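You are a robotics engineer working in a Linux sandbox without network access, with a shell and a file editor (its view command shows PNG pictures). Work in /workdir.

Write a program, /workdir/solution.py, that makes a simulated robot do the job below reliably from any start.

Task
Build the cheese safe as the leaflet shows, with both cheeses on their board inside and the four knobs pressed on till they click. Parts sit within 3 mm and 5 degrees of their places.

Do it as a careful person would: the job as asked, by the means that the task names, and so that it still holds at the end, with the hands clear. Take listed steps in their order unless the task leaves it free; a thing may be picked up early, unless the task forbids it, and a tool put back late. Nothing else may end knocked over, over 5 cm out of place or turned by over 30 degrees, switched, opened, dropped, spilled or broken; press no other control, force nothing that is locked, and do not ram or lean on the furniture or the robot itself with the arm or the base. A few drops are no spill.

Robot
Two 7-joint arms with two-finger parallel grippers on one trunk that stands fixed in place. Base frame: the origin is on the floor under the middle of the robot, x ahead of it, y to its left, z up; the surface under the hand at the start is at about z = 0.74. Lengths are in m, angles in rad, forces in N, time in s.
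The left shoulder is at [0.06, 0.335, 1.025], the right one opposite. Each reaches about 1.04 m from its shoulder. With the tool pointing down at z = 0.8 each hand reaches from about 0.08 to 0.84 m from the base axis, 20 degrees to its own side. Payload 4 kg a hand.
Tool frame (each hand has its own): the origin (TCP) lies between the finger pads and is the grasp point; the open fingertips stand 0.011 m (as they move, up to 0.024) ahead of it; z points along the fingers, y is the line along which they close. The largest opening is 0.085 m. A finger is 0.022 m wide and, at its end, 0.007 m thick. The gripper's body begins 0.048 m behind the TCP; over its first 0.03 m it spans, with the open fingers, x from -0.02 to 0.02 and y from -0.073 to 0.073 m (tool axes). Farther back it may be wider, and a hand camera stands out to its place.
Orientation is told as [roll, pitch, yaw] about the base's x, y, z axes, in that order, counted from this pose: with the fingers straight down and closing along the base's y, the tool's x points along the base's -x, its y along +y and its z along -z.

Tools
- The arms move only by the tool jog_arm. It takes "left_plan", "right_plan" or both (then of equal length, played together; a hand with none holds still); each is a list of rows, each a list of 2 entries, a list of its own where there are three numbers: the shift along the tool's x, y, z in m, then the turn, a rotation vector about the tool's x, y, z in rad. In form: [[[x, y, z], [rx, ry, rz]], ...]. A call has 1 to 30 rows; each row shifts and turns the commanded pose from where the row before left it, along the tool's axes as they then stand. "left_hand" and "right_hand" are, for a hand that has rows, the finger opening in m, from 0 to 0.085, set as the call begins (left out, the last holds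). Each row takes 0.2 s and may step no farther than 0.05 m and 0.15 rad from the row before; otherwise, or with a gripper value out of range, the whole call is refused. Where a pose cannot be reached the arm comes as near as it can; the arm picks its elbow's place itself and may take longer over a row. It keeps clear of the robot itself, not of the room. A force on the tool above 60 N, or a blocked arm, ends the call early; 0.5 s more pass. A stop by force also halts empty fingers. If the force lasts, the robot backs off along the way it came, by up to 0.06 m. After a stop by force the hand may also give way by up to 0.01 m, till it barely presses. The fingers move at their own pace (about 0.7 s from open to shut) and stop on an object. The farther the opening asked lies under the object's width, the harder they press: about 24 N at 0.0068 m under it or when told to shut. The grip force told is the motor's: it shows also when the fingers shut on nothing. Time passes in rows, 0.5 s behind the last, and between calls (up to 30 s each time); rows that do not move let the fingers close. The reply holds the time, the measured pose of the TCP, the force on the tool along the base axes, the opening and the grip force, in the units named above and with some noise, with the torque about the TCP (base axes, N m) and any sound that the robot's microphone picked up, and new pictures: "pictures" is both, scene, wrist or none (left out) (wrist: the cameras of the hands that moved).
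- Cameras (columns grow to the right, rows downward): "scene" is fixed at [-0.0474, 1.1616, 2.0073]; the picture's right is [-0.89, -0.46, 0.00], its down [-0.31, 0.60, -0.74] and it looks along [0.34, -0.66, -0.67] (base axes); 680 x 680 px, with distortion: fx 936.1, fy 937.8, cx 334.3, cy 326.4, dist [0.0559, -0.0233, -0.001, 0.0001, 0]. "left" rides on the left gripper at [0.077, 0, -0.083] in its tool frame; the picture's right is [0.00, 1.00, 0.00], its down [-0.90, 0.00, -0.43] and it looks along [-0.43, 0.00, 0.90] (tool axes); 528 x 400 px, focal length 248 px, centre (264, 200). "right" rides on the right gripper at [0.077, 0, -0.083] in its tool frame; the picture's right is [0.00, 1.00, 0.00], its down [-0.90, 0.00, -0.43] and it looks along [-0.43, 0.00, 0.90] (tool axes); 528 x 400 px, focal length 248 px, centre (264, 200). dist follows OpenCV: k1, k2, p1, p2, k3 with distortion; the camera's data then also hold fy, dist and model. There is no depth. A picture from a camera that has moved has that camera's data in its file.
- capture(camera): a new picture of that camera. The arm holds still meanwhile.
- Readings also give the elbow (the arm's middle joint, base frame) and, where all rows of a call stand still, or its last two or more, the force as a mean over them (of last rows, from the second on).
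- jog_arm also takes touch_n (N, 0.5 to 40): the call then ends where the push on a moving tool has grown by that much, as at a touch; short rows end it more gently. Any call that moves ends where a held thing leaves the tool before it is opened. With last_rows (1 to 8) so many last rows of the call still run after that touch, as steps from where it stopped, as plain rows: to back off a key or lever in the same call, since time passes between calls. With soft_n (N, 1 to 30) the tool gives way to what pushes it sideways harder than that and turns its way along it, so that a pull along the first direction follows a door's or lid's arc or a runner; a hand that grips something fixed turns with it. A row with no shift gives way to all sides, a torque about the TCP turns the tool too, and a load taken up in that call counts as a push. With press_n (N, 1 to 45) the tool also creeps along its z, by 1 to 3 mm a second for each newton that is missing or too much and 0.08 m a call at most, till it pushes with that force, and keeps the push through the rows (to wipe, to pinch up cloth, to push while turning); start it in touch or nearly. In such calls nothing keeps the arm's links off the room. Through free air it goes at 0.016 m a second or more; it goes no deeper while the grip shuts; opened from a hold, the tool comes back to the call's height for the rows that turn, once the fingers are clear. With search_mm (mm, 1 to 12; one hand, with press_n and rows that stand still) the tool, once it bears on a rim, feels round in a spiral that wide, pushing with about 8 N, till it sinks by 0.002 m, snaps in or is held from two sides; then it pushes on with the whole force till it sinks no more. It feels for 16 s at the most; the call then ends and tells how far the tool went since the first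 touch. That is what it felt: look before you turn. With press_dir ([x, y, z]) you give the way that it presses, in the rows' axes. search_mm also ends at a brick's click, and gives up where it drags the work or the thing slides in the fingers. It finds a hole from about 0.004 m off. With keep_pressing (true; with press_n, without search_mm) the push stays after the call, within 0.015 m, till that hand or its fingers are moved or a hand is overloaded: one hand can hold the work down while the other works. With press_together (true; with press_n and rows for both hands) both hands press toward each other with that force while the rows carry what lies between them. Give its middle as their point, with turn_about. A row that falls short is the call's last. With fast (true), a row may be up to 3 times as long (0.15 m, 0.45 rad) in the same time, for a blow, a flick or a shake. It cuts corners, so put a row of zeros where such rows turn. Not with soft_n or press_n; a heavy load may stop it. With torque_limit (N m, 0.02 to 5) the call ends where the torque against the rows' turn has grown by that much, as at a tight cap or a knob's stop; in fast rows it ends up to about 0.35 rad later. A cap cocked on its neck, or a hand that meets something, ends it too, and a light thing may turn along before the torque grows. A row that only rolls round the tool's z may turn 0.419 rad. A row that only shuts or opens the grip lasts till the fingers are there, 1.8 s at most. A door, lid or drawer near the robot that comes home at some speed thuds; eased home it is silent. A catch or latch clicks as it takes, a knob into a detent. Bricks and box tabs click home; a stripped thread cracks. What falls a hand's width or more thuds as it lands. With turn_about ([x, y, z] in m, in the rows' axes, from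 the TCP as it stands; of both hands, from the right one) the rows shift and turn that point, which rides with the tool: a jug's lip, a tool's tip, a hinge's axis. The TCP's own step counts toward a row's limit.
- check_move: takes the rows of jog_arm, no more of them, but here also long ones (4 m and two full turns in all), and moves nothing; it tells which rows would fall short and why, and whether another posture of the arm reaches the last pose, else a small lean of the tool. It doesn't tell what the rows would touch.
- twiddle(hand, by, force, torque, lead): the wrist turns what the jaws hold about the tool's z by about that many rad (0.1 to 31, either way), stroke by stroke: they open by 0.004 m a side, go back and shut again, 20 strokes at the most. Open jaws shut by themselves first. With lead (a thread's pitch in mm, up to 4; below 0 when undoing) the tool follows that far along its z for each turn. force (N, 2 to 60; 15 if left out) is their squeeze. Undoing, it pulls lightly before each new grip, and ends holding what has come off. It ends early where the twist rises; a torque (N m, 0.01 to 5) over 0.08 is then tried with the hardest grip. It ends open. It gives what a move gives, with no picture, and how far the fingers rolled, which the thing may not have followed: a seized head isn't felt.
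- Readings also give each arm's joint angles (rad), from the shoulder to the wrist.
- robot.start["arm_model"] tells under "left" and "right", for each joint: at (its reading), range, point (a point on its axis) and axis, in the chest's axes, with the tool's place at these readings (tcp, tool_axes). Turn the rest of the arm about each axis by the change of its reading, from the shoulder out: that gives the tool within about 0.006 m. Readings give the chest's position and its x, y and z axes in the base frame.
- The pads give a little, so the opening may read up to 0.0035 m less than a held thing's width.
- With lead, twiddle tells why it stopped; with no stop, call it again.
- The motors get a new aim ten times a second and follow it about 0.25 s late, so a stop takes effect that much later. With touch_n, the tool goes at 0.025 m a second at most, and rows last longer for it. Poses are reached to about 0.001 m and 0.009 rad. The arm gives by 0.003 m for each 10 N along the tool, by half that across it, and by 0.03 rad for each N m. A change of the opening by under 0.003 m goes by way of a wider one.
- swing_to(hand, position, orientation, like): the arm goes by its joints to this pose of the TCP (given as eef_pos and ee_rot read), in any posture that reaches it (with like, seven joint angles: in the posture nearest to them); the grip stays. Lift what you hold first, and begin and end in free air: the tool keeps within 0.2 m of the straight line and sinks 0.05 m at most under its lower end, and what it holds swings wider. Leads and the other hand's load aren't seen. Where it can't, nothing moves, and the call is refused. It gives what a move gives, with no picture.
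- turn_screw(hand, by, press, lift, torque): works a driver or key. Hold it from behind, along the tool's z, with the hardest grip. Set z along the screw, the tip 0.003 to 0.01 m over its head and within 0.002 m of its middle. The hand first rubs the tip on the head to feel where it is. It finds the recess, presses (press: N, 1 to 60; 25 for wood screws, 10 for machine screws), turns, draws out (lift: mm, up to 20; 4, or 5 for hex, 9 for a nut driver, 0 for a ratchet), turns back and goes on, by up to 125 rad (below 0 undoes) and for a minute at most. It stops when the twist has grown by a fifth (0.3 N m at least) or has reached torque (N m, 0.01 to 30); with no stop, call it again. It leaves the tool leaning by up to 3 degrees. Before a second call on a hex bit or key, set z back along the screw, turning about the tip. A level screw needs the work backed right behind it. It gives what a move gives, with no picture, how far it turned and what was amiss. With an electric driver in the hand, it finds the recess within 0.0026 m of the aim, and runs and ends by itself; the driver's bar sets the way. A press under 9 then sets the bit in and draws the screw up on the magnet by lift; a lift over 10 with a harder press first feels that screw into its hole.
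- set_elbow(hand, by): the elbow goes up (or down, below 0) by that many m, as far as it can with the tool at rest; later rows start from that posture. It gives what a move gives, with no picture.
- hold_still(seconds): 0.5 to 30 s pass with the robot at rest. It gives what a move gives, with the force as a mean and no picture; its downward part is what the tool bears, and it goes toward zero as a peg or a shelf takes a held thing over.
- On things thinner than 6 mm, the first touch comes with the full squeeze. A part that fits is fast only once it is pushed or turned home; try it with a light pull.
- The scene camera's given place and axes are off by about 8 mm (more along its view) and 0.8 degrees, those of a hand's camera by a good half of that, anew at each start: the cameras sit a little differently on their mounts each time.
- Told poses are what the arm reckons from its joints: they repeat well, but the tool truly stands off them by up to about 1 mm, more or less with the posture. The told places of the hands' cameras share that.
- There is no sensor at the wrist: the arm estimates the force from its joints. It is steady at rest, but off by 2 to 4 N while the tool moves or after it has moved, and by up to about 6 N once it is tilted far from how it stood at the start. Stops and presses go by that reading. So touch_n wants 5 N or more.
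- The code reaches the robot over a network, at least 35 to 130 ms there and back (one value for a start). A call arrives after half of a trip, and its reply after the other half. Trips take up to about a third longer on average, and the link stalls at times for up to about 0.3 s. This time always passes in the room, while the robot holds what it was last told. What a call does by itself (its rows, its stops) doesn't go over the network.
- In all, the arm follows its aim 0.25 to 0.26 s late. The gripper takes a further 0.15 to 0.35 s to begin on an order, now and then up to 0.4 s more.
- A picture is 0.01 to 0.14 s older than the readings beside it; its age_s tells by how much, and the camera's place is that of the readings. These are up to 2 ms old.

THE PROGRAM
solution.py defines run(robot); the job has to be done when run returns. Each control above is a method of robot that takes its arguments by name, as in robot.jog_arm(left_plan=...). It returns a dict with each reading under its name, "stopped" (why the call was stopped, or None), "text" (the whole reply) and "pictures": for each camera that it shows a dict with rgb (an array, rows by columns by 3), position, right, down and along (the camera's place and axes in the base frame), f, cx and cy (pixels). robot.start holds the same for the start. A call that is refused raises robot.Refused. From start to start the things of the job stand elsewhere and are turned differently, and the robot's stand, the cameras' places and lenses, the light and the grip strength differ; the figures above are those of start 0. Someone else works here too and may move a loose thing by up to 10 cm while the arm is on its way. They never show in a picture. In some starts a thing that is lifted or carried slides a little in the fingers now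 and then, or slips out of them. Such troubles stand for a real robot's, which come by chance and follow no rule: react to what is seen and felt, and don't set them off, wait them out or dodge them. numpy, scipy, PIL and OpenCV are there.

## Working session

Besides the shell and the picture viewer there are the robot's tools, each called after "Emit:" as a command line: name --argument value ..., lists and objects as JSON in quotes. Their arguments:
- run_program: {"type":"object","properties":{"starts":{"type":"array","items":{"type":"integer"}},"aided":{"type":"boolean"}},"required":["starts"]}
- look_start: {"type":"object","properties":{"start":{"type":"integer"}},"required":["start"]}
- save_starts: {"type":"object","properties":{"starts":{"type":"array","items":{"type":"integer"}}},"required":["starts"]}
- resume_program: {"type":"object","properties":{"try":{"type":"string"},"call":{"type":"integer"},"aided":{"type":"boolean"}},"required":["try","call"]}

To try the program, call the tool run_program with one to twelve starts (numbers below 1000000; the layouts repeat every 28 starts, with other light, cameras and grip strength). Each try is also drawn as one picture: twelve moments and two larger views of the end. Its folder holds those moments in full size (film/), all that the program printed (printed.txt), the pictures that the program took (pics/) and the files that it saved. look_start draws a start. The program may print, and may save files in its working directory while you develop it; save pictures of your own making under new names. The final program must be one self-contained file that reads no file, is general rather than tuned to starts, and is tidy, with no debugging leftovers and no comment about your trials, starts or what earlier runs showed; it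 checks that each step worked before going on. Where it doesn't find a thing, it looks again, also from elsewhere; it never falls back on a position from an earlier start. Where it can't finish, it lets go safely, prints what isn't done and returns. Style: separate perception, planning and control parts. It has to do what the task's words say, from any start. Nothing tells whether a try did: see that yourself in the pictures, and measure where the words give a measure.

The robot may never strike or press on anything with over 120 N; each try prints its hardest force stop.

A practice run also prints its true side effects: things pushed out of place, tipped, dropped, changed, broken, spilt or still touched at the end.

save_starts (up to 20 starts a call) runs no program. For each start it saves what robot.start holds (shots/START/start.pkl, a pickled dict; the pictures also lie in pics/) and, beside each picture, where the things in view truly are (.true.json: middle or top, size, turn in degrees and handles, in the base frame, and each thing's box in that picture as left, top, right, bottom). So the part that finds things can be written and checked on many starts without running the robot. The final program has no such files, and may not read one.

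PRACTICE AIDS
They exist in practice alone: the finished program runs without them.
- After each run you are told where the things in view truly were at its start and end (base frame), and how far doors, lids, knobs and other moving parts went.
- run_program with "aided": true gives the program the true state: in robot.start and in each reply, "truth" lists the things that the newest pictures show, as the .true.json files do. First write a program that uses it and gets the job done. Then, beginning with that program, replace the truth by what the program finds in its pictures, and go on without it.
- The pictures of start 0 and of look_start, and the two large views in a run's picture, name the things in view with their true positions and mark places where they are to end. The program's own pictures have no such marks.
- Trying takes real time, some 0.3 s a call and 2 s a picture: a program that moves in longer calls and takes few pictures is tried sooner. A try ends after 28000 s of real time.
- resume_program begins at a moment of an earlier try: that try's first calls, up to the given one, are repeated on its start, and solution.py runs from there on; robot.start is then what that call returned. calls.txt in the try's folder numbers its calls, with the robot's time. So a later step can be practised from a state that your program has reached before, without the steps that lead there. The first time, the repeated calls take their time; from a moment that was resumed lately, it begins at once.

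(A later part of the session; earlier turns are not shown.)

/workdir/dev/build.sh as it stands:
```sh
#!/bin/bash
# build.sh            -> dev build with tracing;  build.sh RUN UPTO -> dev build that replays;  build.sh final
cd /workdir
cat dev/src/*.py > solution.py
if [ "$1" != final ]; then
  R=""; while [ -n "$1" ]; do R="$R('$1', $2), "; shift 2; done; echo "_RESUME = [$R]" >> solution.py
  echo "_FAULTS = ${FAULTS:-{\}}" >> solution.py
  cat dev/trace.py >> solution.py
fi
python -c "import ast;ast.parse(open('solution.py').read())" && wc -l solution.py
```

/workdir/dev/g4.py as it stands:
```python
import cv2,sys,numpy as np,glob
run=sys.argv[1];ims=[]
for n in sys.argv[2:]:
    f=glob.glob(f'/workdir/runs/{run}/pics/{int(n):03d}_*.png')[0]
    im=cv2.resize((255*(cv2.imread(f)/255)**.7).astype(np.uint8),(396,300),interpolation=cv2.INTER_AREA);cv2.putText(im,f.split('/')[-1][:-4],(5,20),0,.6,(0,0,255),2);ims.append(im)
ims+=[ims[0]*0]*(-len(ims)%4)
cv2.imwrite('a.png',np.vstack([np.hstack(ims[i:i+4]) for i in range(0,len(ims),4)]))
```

```bash
cd /workdir/dev; ls ../runs/043_start329/pics/*.png | sed -n 20,45p | xargs -n1 basename | tr '\n' ' '; sed -n 80,125p ../runs/043_start329/calls.txt | tr '\n' ';'; python g4.py 043_start329 57 60 63 66 77 80 82 88 91 $(ls ../runs/043_start329/pics/*.png | xargs -n1 basename | cut -c1-3 | awk '$1>91' | head -7); cat trace.py | head -80
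```

```text
054_right.png 056_right.png 057_right.png 060_right.png 063_right.png 066_right.png 077_right.png 080_right.png 082_right.png 088_right.png 091_right.png 093_right.png 100_right.png 101_right.png 102_right.png 106_right.png 110_right.png 113_right.png 117_right.png 119_right.png 120_right.png 123_right.png 128_right.png 130_right.png 135_right.png 136_right.png 80 302.4 s jog_arm;81 304.1 s jog_arm;82 306.2 s jog_arm;83 310.1 s swing_to;84 312.1 s jog_arm;85 315.6 s jog_arm;86 316.6 s jog_arm;87 320.0 s jog_arm;88 322.3 s jog_arm;89 324.1 s jog_arm;90 330.8 s jog_arm;91 333.4 s jog_arm;92 336.7 s jog_arm;93 338.7 s jog_arm;94 340.8 s jog_arm;95 342.9 s jog_arm;96 344.7 s jog_arm;97 346.1 s jog_arm;98 352.9 s swing_to;99 354.3 s jog_arm;100 357.7 s jog_arm;101 358.8 s jog_arm;102 362.2 s jog_arm;103 364.5 s jog_arm;104 366.3 s jog_arm;105 372.9 s jog_arm;106 373.8 s jog_arm;107 376.7 s jog_arm;108 378.7 s jog_arm;109 380.3 s jog_arm;110 382.1 s jog_arm;111 384.1 s jog_arm;112 385.9 s jog_arm;113 389.6 s jog_arm;114 391.0 s jog_arm;115 392.1 s jog_arm;116 395.4 s jog_arm;117 398.0 s jog_arm;118 399.8 s jog_arm;119 404.7 s jog_arm;120 407.5 s jog_arm;121 409.5 s jog_arm;122 412.0 s jog_arm;123 414.0 s jog_arm;124 415.8 s jog_arm;125 418.9 s jog_arm;

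# ---- dev only: logging and replay ----
from collections import Counter
import pickle as _pickle, os as _os, time as _time, traceback as _traceback
_NOTES = []; _FITS = []; _STATE = {'n': 0}
class _Trace:
    def __init__(s, robot, replay=None, upto=0):
        s._r = robot; s.Refused = robot.Refused; s.log = []; s.pre = []
        s.start = robot.start
        if replay:
            import sys; sys.path.insert(0, '/workdir/dev')
            from util import load_log
            old = load_log(replay); s.start = old[0][2]; s.pre = [e for e in old[1:] if e[3] <= upto]
        s.n = 0; s.log.append(('start', {}, s._slim(s.start), 0))
    def _slim(s, o):
        if not isinstance(o, dict): return o
        o = dict(o)
        if o.get('pictures'):
            o['pictures'] = {k: {**{a: b for a, b in p.items() if a != 'rgb'}, 'png': cv2.imencode('.png', p['rgb'])[1]} for k, p in o['pictures'].items()}
        return o
    def __getattr__(s, name):
        def call(**kw):
            s.n += 1; _STATE['n'] = s.n
            if s.pre:
                e = s.pre.pop(0); assert e[0] == name, (e[0], name, s.n); o = e[2]
                if isinstance(o, str): s.log.append((name, kw, o, s.n)); raise s.Refused(o)
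            else:
                try: o = getattr(s._r, name)(**kw)
                except s.Refused as error:
                    s.log.append((name, kw, str(error), s.n)); _NOTES.append(f'{s.n} REFUSED {error}'); raise
            s.log.append((name, kw, s._slim(o), s.n))
            side = kw.get('hand') or ('left' if 'left_plan' in kw else 'right')
            extra = {k: v for k, v in kw.items() if not k.endswith('_plan') and k not in ('hand', 'position', 'orientation', 'like', 'press_dir')}
            known = ('time', 'left_', 'right_', 'chest ', 'picture', 'left joints', 'right joints', 'stopped')
            text = [l for l in o['text'].split('\n') if l and not l.startswith(known)]
            _NOTES.append(f"{s.n} {name[:3]} {side[0]} t{o['time']:.0f} r{len(kw.get(side + '_plan', ()))} p{o[side + '_eef_pos']} F{o[side + '_force']} w{o[side + '_width']} g{o[side + '_finger_force']} q3 {o[side + '_joint angles'][2]:.2f} "
                          + ' '.join(f'{k[-5:]}={v:.4g}' if not isinstance(v, str) else v for k, v in extra.items()) + f" {(o['stopped'] or '').replace('the force on the tool changed by as much as was asked', 'TOUCH').split('; the commanded')[0]} {text or ''}")
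            if o.get('truth'): _STATE['truth'] = o['truth']
            if o.get('truth') and o.get('pictures') and o[side + '_finger_force'] > 1 and _STATE.get('held'):
                T = pose(o[side + '_eef_pos'], Rotation.from_euler('xyz', o[side + '_ee_rot']).as_matrix() @ np.diag([-1., 1, -1]))
                th = _STATE['held']; c = apply(T @ inverse(th.grip.tool), th.thing.shape.centre)
                tr = o['truth']; tr = tr['things'] if isinstance(tr, dict) else tr
                m = [t for t in tr if th.thing.name.split()[-1] in t['name'].split()[-1:]]
                if m:
                    t = min(m, key=lambda t: np.linalg.norm(t['centre'] - c))
                    _NOTES.append(f"     TRUE {(T[:3, :3].T @ (t['centre'] - c) * 1e3).round()} tilt {t['tilt']}")
            return o
        return call
_fit = fit
def fit(things, views, others, frame, slack):
    f = _fit(things, views, others, frame, slack)
    if _STATE['n'] >= 19 and not _STATE.get('quiet'):
        pack = lambda ts: [(t.name, t.pose.copy()) for t in ts]
        if not any(slack is s for s in (SLID, SUNK, PIVOTED)):
            _FITS.append(dict(n=views[-1].n, ns=[v.n for v in views], things=pack(things), others=pack(others), frame=frame.copy(), slack=slack, change=f.change, support=f.support, mount=views[-1].camera.mount, told=views[-1].told))
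            local = inverse(frame) @ f.change @ frame
            _NOTES.append(f"     fit {things[0].name}+{len(things) - 1} v{len(views)} {f.support:.2f}/{f.samples} d{(local[:3, 3] * 1e3).round(1)} r{(turn_vector(local[:3, :3]) * 1e3).round()}")
    return f
def _wrap(cls, name):
    def deco(g):
        old = getattr(cls, name); setattr(cls, name, lambda s, *a, **k: g(old, s, *a, **k))
    return deco
@_wrap(View, '__init__')
def _(old, s, *a): old(s, *a); s.n = _STATE['n']
_print = print
def print(*a):
    _NOTES.append("MISHAP " + " ".join(map(str, a))); _print(_STATE["n"], *a)
def _grip(p): return f"{p.arm.side} pitch {np.arcsin(np.clip(p.grip.pads[2, 0], -1, 1)) / DEG:.0f} cost {p.cost:.2f}h{p.grip.pads[2, 3] * 1e3:.0f}"
@_wrap(Handler, 'bring')
def _(old, s, plan):
    _NOTES.append(f"PLAN {plan.thing.name} {_grip(plan)}")
    if plan.giver or plan.seat not in s.seats: _NOTES.append(f"VIA {plan.seat.carrier and plan.seat.carrier.name} {plan.seat.goal[:3, 3].round(3)} tilt {tilt_of(plan.seat.goal):.1f}" + (f" giver {_grip(plan.giver)} pinch {plan.giver.grip.outward} at {plan.meeting[:3, 3].round(2)}" if plan.giver else ""))
    return old(s, plan)
@_wrap(Handler, 'poke')
def _(old, s, pick, shift): _NOTES.append(f"VIA poke {pick.thing.name} {pick.arm.side} {shift.round(3)}"); return old(s, pick, shift)
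@_wrap(Handler, 'slide')
def _(old, s, carrier, shift): _NOTES.append(f"VIA slide {carrier.name} {shift.round(3)}"); return old(s, carrier, shift)
@_wrap(Handler, 'gripped')
def _(old, s, pick): _STATE['held'] = pick; return old(s, pick)
```

View /workdir/dev/a.png

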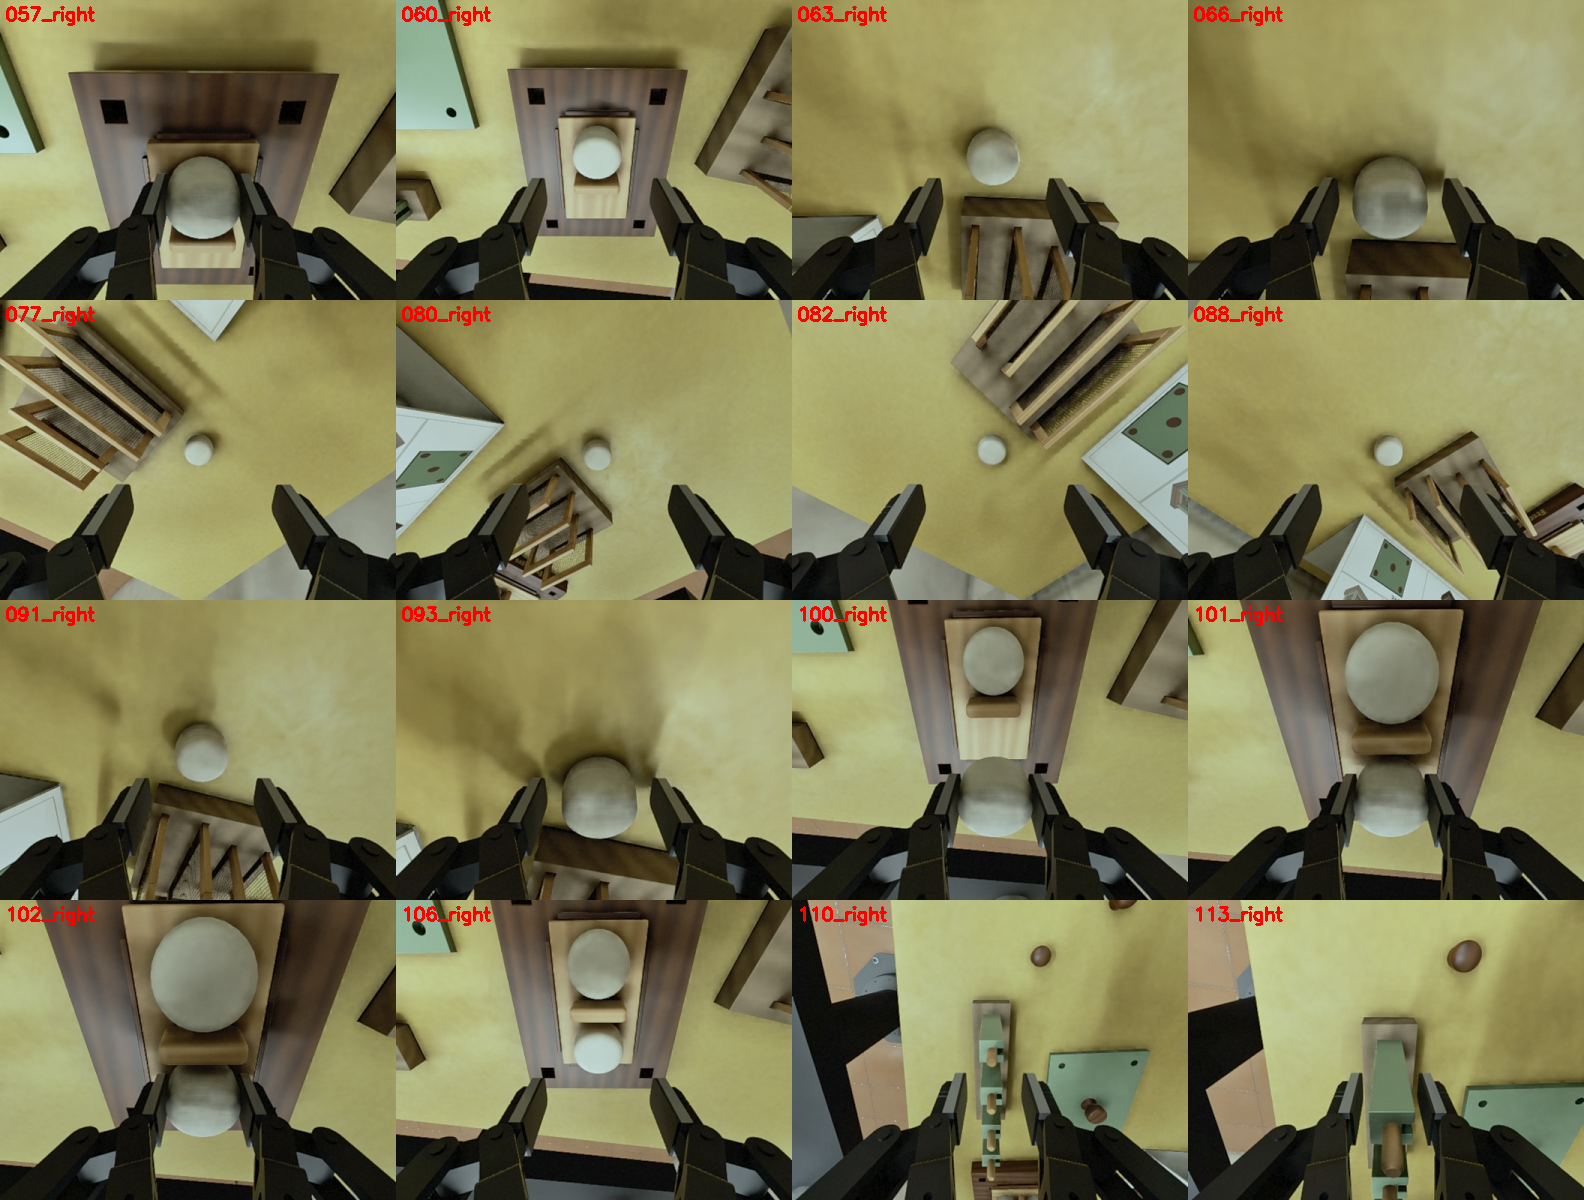

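```bash
cd /workdir; cp solution.py dev/final_v13.py; dev/build.sh
```

```text
2880 solution.py
```

Emit:
run_program --starts '[329,326]'

```text
start 329: the program ran to its end; ended at 950 s after 305 calls; force stops 0; side effects: none; picture: runs/044_start329/film.png
truly, at the start (base frame, m): cheese safe base middle [0.551, -0.202, 0.757], turned 10.0 degrees; corner post middle [0.437, 0.177, 0.811], turned -83.0 degrees; corner post middle [0.443, 0.128, 0.811], turned -83.0 degrees; corner post middle [0.45, 0.078, 0.811], turned -83.0 degrees; corner post middle [0.456, 0.028, 0.811], turned -83.0 degrees; short gauze panel middle [0.574, -0.412, 0.792], turned -93.0 degrees; short gauze panel middle [0.614, -0.414, 0.792], turned -93.0 degrees; long gauze panel middle [0.654, -0.416, 0.792], turned -93.0 degrees; long gauze panel middle [0.694, -0.418, 0.792], turned -93.0 degrees; cheese board middle [0.45, -0.483, 0.758], turned -169.0 degrees; small goat cheese middle [0.428, -0.386, 0.755], turned 106.0 degrees; small goat cheese middle [0.673, -0.558, 0.755], turned 108.0 degrees; cheese safe roof middle [0.626, 0.048, 0.761], turned -80.0 degrees; wooden knob middle [0.721, 0.285, 0.753], turned -38.0 degrees; wooden knob middle [0.485, 0.262, 0.753], turned -54.0 degrees; wooden knob middle [0.832, 0.122, 0.753], turned -164.0 degrees
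truly, at the end (base frame, m): cheese safe base middle [0.551, -0.202, 0.757], turned 10.0 degrees; corner post middle [0.639, -0.245, 0.817], turned 100.0 degrees; corner post middle [0.463, -0.16, 0.817], turned -81.0 degrees; corner post middle [0.481, -0.271, 0.816], turned 9.0 degrees; short gauze panel middle [0.63, -0.19, 0.813], turned 100.0 degrees; short gauze panel middle [0.472, -0.216, 0.813], turned 99.0 degrees; long gauze panel middle [0.56, -0.258, 0.813], turned 9.0 degrees; cheese board middle [0.551, -0.202, 0.787], turned -170.0 degrees; small goat cheese middle [0.585, -0.197, 0.793], turned 116.0 degrees; small goat cheese middle [0.518, -0.208, 0.793], turned -153.0 degrees; cheese safe roof middle [0.551, -0.202, 0.88], turned -171.0 degrees; wooden knob middle [0.621, -0.134, 0.882], turned -29.0 degrees; wooden knob middle [0.639, -0.245, 0.882], turned -90.0 degrees; wooden knob middle [0.463, -0.16, 0.882], turned 145.0 degrees; wooden knob middle [0.481, -0.271, 0.882], turned -157.0 degrees; panel holder middle [0.634, -0.415, 0.754], turned -93.0 degrees
253 the knob isn't where it was; looking again
305 the cheese safe is built
305 calls 305 real 784 cpu 120

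start 326: the program ran to its end; ended at 948 s after 305 calls; force stops 0; side effects: none; picture: runs/044_start326/film.png
truly, at the start (base frame, m): cheese safe base middle [0.677, -0.069, 0.757], turned -88.0 degrees; corner post middle [0.52, 0.288, 0.811], turned -79.0 degrees; corner post middle [0.529, 0.239, 0.811], turned -79.0 degrees; corner post middle [0.539, 0.19, 0.811], turned -79.0 degrees; corner post middle [0.548, 0.141, 0.811], turned -79.0 degrees; short gauze panel middle [0.625, -0.283, 0.792], turned -95.0 degrees; short gauze panel middle [0.665, -0.286, 0.792], turned -95.0 degrees; long gauze panel middle [0.705, -0.29, 0.792], turned -95.0 degrees; long gauze panel middle [0.745, -0.293, 0.792], turned -95.0 degrees; cheese board middle [0.498, -0.229, 0.758], turned -33.0 degrees; small goat cheese middle [0.623, -0.456, 0.755], turned 47.0 degrees; small goat cheese middle [0.834, -0.409, 0.755], turned 145.0 degrees; cheese safe roof middle [0.756, 0.147, 0.761], turned 174.0 degrees; wooden knob middle [0.578, 0.463, 0.753], turned 2.0 degrees; wooden knob middle [0.612, 0.324, 0.753], turned 10.0 degrees; wooden knob middle [0.705, 0.266, 0.753], turned 32.0 degrees
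truly, at the end (base frame, m): cheese safe base middle [0.677, -0.069, 0.757], turned -88.0 degrees; corner post middle [0.619, 0.009, 0.816], turned -87.0 degrees; corner post middle [0.624, -0.151, 0.816], turned 2.0 degrees; corner post middle [0.737, -0.146, 0.816], turned 92.0 degrees; short gauze panel middle [0.68, -0.149, 0.813], turned -178.0 degrees; long gauze panel middle [0.621, -0.071, 0.813], turned -88.0 degrees; cheese safe roof middle [0.677, -0.068, 0.88], turned 92.0 degrees; wooden knob middle [0.624, -0.151, 0.882], turned -71.0 degrees; wooden knob middle [0.737, -0.146, 0.882], turned -63.0 degrees; wooden knob middle [0.731, 0.014, 0.882], turned 49.0 degrees; wooden knob middle [0.619, 0.009, 0.882], turned -123.0 degrees
305 the cheese safe is built
305 calls 305 real 804 cpu 136
```

```bash
cd /workdir; ls runs/044_start329; f=$(ls runs/044_start329/*.txt | grep -v -e calls -e printed | head -1); grep -n "PLAN cheese" $f; awk '/PLAN cheese/{c++} c==2' $f | head -32 | cut -c1-230; grep -n "def eased" -A22 dev/src/40_linkage.py; grep -n "def follow" -A62 dev/src/50_control.py; grep -n "def grip_gently" -A25 dev/src/50_control.py
```

```text
calls.txt
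film
film.png
fits.pkl
log.pkl
notes.txt
pics
printed.txt
solution.py
56:PLAN cheese right pitch 0 cost 0.07h14
95:PLAN cheese right pitch 0 cost 0.10h14
PLAN cheese right pitch 0 cost 0.10h14
46 jog r t199 r17 p[0.6724, -0.5582, 0.924] F[-0.3, 1.5, 1.1] w0.0669 g0.1 q3 0.39 _hand=0.0665  
47 jog r t204 r4 p[0.6724, -0.5574, 0.8154] F[0.3, -0.7, 1.4] w0.0669 g0.1 q3 0.36 uch_n=12 wrist  
     fit cheese+0 v1 0.73/93 d[ 0.7 -0.8 -0.1] r[0. 0. 0.]
     fit cheese+0 v1 0.72/93 d[ 0.7 -0.8 -0.1] r[ 0. -0.  0.]
48 jog r t205 r1 p[0.6735, -0.5589, 0.7965] F[0.1, 0.1, -0.6] w0.0669 g0.1 q3 0.36   
49 jog r t207 r2 p[0.6734, -0.5583, 0.7651] F[0.8, -1.4, 1.4] w0.0669 g0.1 q3 0.35 uch_n=10 wrist  
     fit cheese+0 v1 0.74/97 d[ 0.2 -0.  -0.4] r[-0.  0.  0.]
     fit cheese+0 v1 0.74/97 d[ 0.2 -0.  -0.4] r[-0.  0.  0.]
     fit cheese+0 v1 0.73/99 d[-0.   0.1 -0.1] r[-0.  0.  0.]
     fit cheese+0 v1 0.68/100 d[-0.   0.4  0.9] r[ 0.  0. -0.]
50 jog r t210 r7 p[0.6734, -0.5583, 0.7654] F[0.9, -1.4, 1.6] w0.0444 g3.8 q3 0.35 _hand=0.043  
51 jog r t211 r6 p[0.6737, -0.5585, 0.7897] F[0.1, -1.0, -1.3] w0.0444 g3.7 q3 0.36   
52 jog r t218 r30 p[0.518, -0.2076, 0.8705] F[0.6, -1.1, -0.7] w0.0444 g3.7 q3 -0.06 wrist  
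     fit base+2 v1 0.87/159 d[ 0.3 -0.2  0.5] r[ 4. -0. -1.]
     fit base+2 v1 0.88/159 d[ 0.3 -0.2  0.5] r[ 4. -0. -2.]
     fit board+0 v1 0.97/49 d[0.  0.3 0.1] r[-0. -1.  2.]
     fit cheese+0 v1 0.79/81 d[-0.7 -0.1  0.1] r[-1.  1. -0.]
     HOLD d[-0.2 -0.1  0.1] r[-1. -1. -0.]
53 jog r t222 r4 p[0.519, -0.2075, 0.8173] F[-0.5, 0.4, 0.3] w0.0444 g4.0 q3 -0.05 uch_n=8 wrist  
     fit base+2 v1 0.87/123 d[0.2 0.  0.5] r[ 3. -0.  1.]
     fit base+2 v1 0.88/122 d[0.2 0.  0.5] r[ 3. -0.  1.]
     fit board+0 v1 0.97/44 d[-0.   0.3  0.2] r[-0. -1.  3.]
     fit cheese+0 v1 0.68/74 d[0.3 0.2 0.2] r[-0.  1. -0.]
     HOLD d[0.1 0.1 0.3] r[-1. -0. -0.]
54 jog r t223 r3 p[0.5187, -0.2075, 0.805] F[0.7, -0.9, 0.4] w0.0444 g3.5 q3 -0.05 uch_n=8 wrist  
     fit base+2 v1 0.87/112 d[ 0.  -0.   0.5] r[ 2. -1. -1.]
     fit base+2 v1 0.87/113 d[ 0.  -0.   0.5] r[ 2. -1. -1.]
     fit board+0 v1 0.97/32 d[-0.1  0.3  0.2] r[-0. -1.  4.]
     fit cheese+0 v1 0.82/56 d[ 0.2  0.  -0.1] r[-1.  0. -0.]
     HOLD d[0.3 0.1 0.2] r[-2. -0. -0.]
55 jog r t224 r2 p[0.5188, -0.2073, 0.8039] F[0.4, -1.2, 0.5] w0.0444 g3.5 q3 -0.05 uch_n=6  
86:    def eased(self, tool):
87-        """The pose, leaned about its TCP as little as it takes to come within reach."""
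88-        for _ in range(60):
89-            stretch = self.stretch(tool)
90-            if np.linalg.norm(stretch) <= self.REACH:
91-                break
92-            tool = turned(tool, unit(np.cross(tool[:3, 2], stretch)) * DEG, tool[:3, 3])
93-        return tool
64:    def follow(self, *path, opening=None, pace=0.045, rest=1, look=False, **options):
65-        """Moves the tool along a path and rests for some rows; tells whether it came to the end."""
66-        poses = stepped([self.aim, *path], pace, 0.14)
67-        poses += [(poses or [self.aim])[-1]] * rest
68-        if opening is not None:
69-            options[self.side + "_hand"] = float(np.clip(opening, 0, 0.085))
70-        while poses:
71-            part, poses = poses[:30], poses[30:]
72-            steps = [inverse(a) @ b for a, b in zip([self.aim, *part], part)]
73-            rows = [[step[:3, 3].tolist(), turn_vector(step[:3, :3]).tolist()] for step in steps]
74-            options[self.side + "_plan"] = rows
75-            self.call("jog_arm", **options, **({"pictures": "wrist"} if look and not poses else {}))
76-            stopped, short = self.stopped, np.max(np.divide(gap(self.tool, part[-1]), (6 * MM, 0.04)))
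77-            if stopped and "left the tool" in stopped:
78-                self.call("hold_still", seconds=0.8)
79-            self.aim = self.tool if stopped or short > 1 else part[-1]
80-            if stopped or short > 2.5:
81-                return False
82-            if poses and short > 1:
83-                poses = stepped([self.aim, poses[0]], pace, 0.14) + poses[1:]
84-        return True
85-
86-    def look(self):
87-        self.follow(look=True)
88-        return self.view
89-
90-    def lift(self, height, **options):
91-        """Goes straight up, or down, leaning only where the reach calls for it."""
92-        path = stepped([self.aim, shifted(self.aim, height * Z)], 0.02, 1)
93-        return self.follow(*map(self.linkage.eased, path), **options)
94-
95-    def holds(self, width):
96-        """Whether the fingers press on something of about that width."""
97-        return self.squeeze > 1 and abs(self.opening - width) < min(width / 2, 5 * MM)
98-
99-    def corrected(self, target):
100-        """The aim that brings the tool to the target, if the arm stands off its aim as it does now."""
101-        return target @ inverse(self.tool) @ self.aim
102-
103-    def shut(self):
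104-        self.follow(opening=0, rest=6)
105-
106-    def open(self, opening):
107-        self.follow(opening=opening, rest=5)
108-
109-    def grip_gently(self, width):
110-        """Closes the fingers on a soft thing in small steps, till they just hold it."""
111-        for under in np.arange(1.5, 4.5, 0.3) * MM:
112-            self.follow(opening=width - under, rest=7)
113-            if self.squeeze > 2.5:
114-                return
115-
116-    def press(self, force, *path, rest=10, **options):
117-        """Pushes straight down with that force, at rest or along a path."""
118-        self.follow(*path, press_n=force, press_dir=(-Z @ self.aim[:3, :3]).tolist(), rest=rest, **options)
119-        self.aim = self.tool
109:    def grip_gently(self, width):
110-        """Closes the fingers on a soft thing in small steps, till they just hold it."""
111-        for under in np.arange(1.5, 4.5, 0.3) * MM:
112-            self.follow(opening=width - under, rest=7)
113-            if self.squeeze > 2.5:
114-                return
115-
116-    def press(self, force, *path, rest=10, **options):
117-        """Pushes straight down with that force, at rest or along a path."""
118-        self.follow(*path, press_n=force, press_dir=(-Z @ self.aim[:3, :3]).tolist(), rest=rest, **options)
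119-        self.aim = self.tool
```

```bash
cd /workdir; grep -n "hold_still" dev/src/*.py; dev/build.sh final; cmp solution.py dev/final_v13.py && cmp solution.py runs/043_start320/solution.py && echo same; grep -n -i -E "trial|start [0-9]|earlier run|layout|seed|todo|hack|experiment" solution.py
```

```text
dev/src/50_control.py:78:                self.call("hold_still", seconds=0.8)
2738 solution.py
same
732:        seeds = [self.scatter(clues, int(count) + 1) for clues, count in zip(self.clues, counts)]
733:        rotations, centres = map(np.concatenate, zip(*seeds))
1099:            trial = Thing(part.name, shape, holder.pose @ offset if holder else offset, holder)
1100:            slacks = (SEATED, ASKEW) if holder or tilt_of(trial.pose) > 0.1 else (UNMOVED, ON_TABLE)
1101:            found = self.accept(trial, *[fit([trial], views, others, trial.pose, slack) for slack in slacks])
1102:            yield found.merit + (0.1 if holder else 0.02), trial
1104:            trial = Thing(part.name, shape, upright(z=self.height))
1105:            found = self.find([trial], views, others)
1106:            yield found.merit + 0.02, trial.moved(found.change)
1109:            trial = Thing(part.name, shape, guise)
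1111:                found = fit([trial], views, others, trial.pose @ pose(shape.centre), slack)
1112:                trial = trial.moved(found.change)
1113:            yield found.merit, trial
1115:    def has_room(self, trial, others):
1117:        if trial.skin[:, 2].min() < self.height - 4 * MM or self.margin(trial.centre) < 0:
1119:        if trial.holder or trial.shape.symmetry:
1120:            twins = [other for other in others if other.shape is trial.shape]
1121:            return all(np.linalg.norm(twin.centre - trial.centre) > 5 * MM for twin in twins)
1122:        return all(other.distance(trial.centre) > trial.shape.size.min() / 2 - 3 * MM for other in others)
1130:            return any(np.linalg.norm(trial.centre - point) < distance for point in points)
1134:        for merit, trial in self.sightings(part, views, swarm):
1135:            credit = swarm.credit(trial.pose)
1138:            if telling and worth > most and self.has_room(trial, self.besides(part)):
1139:                best, most = trial, worth
```

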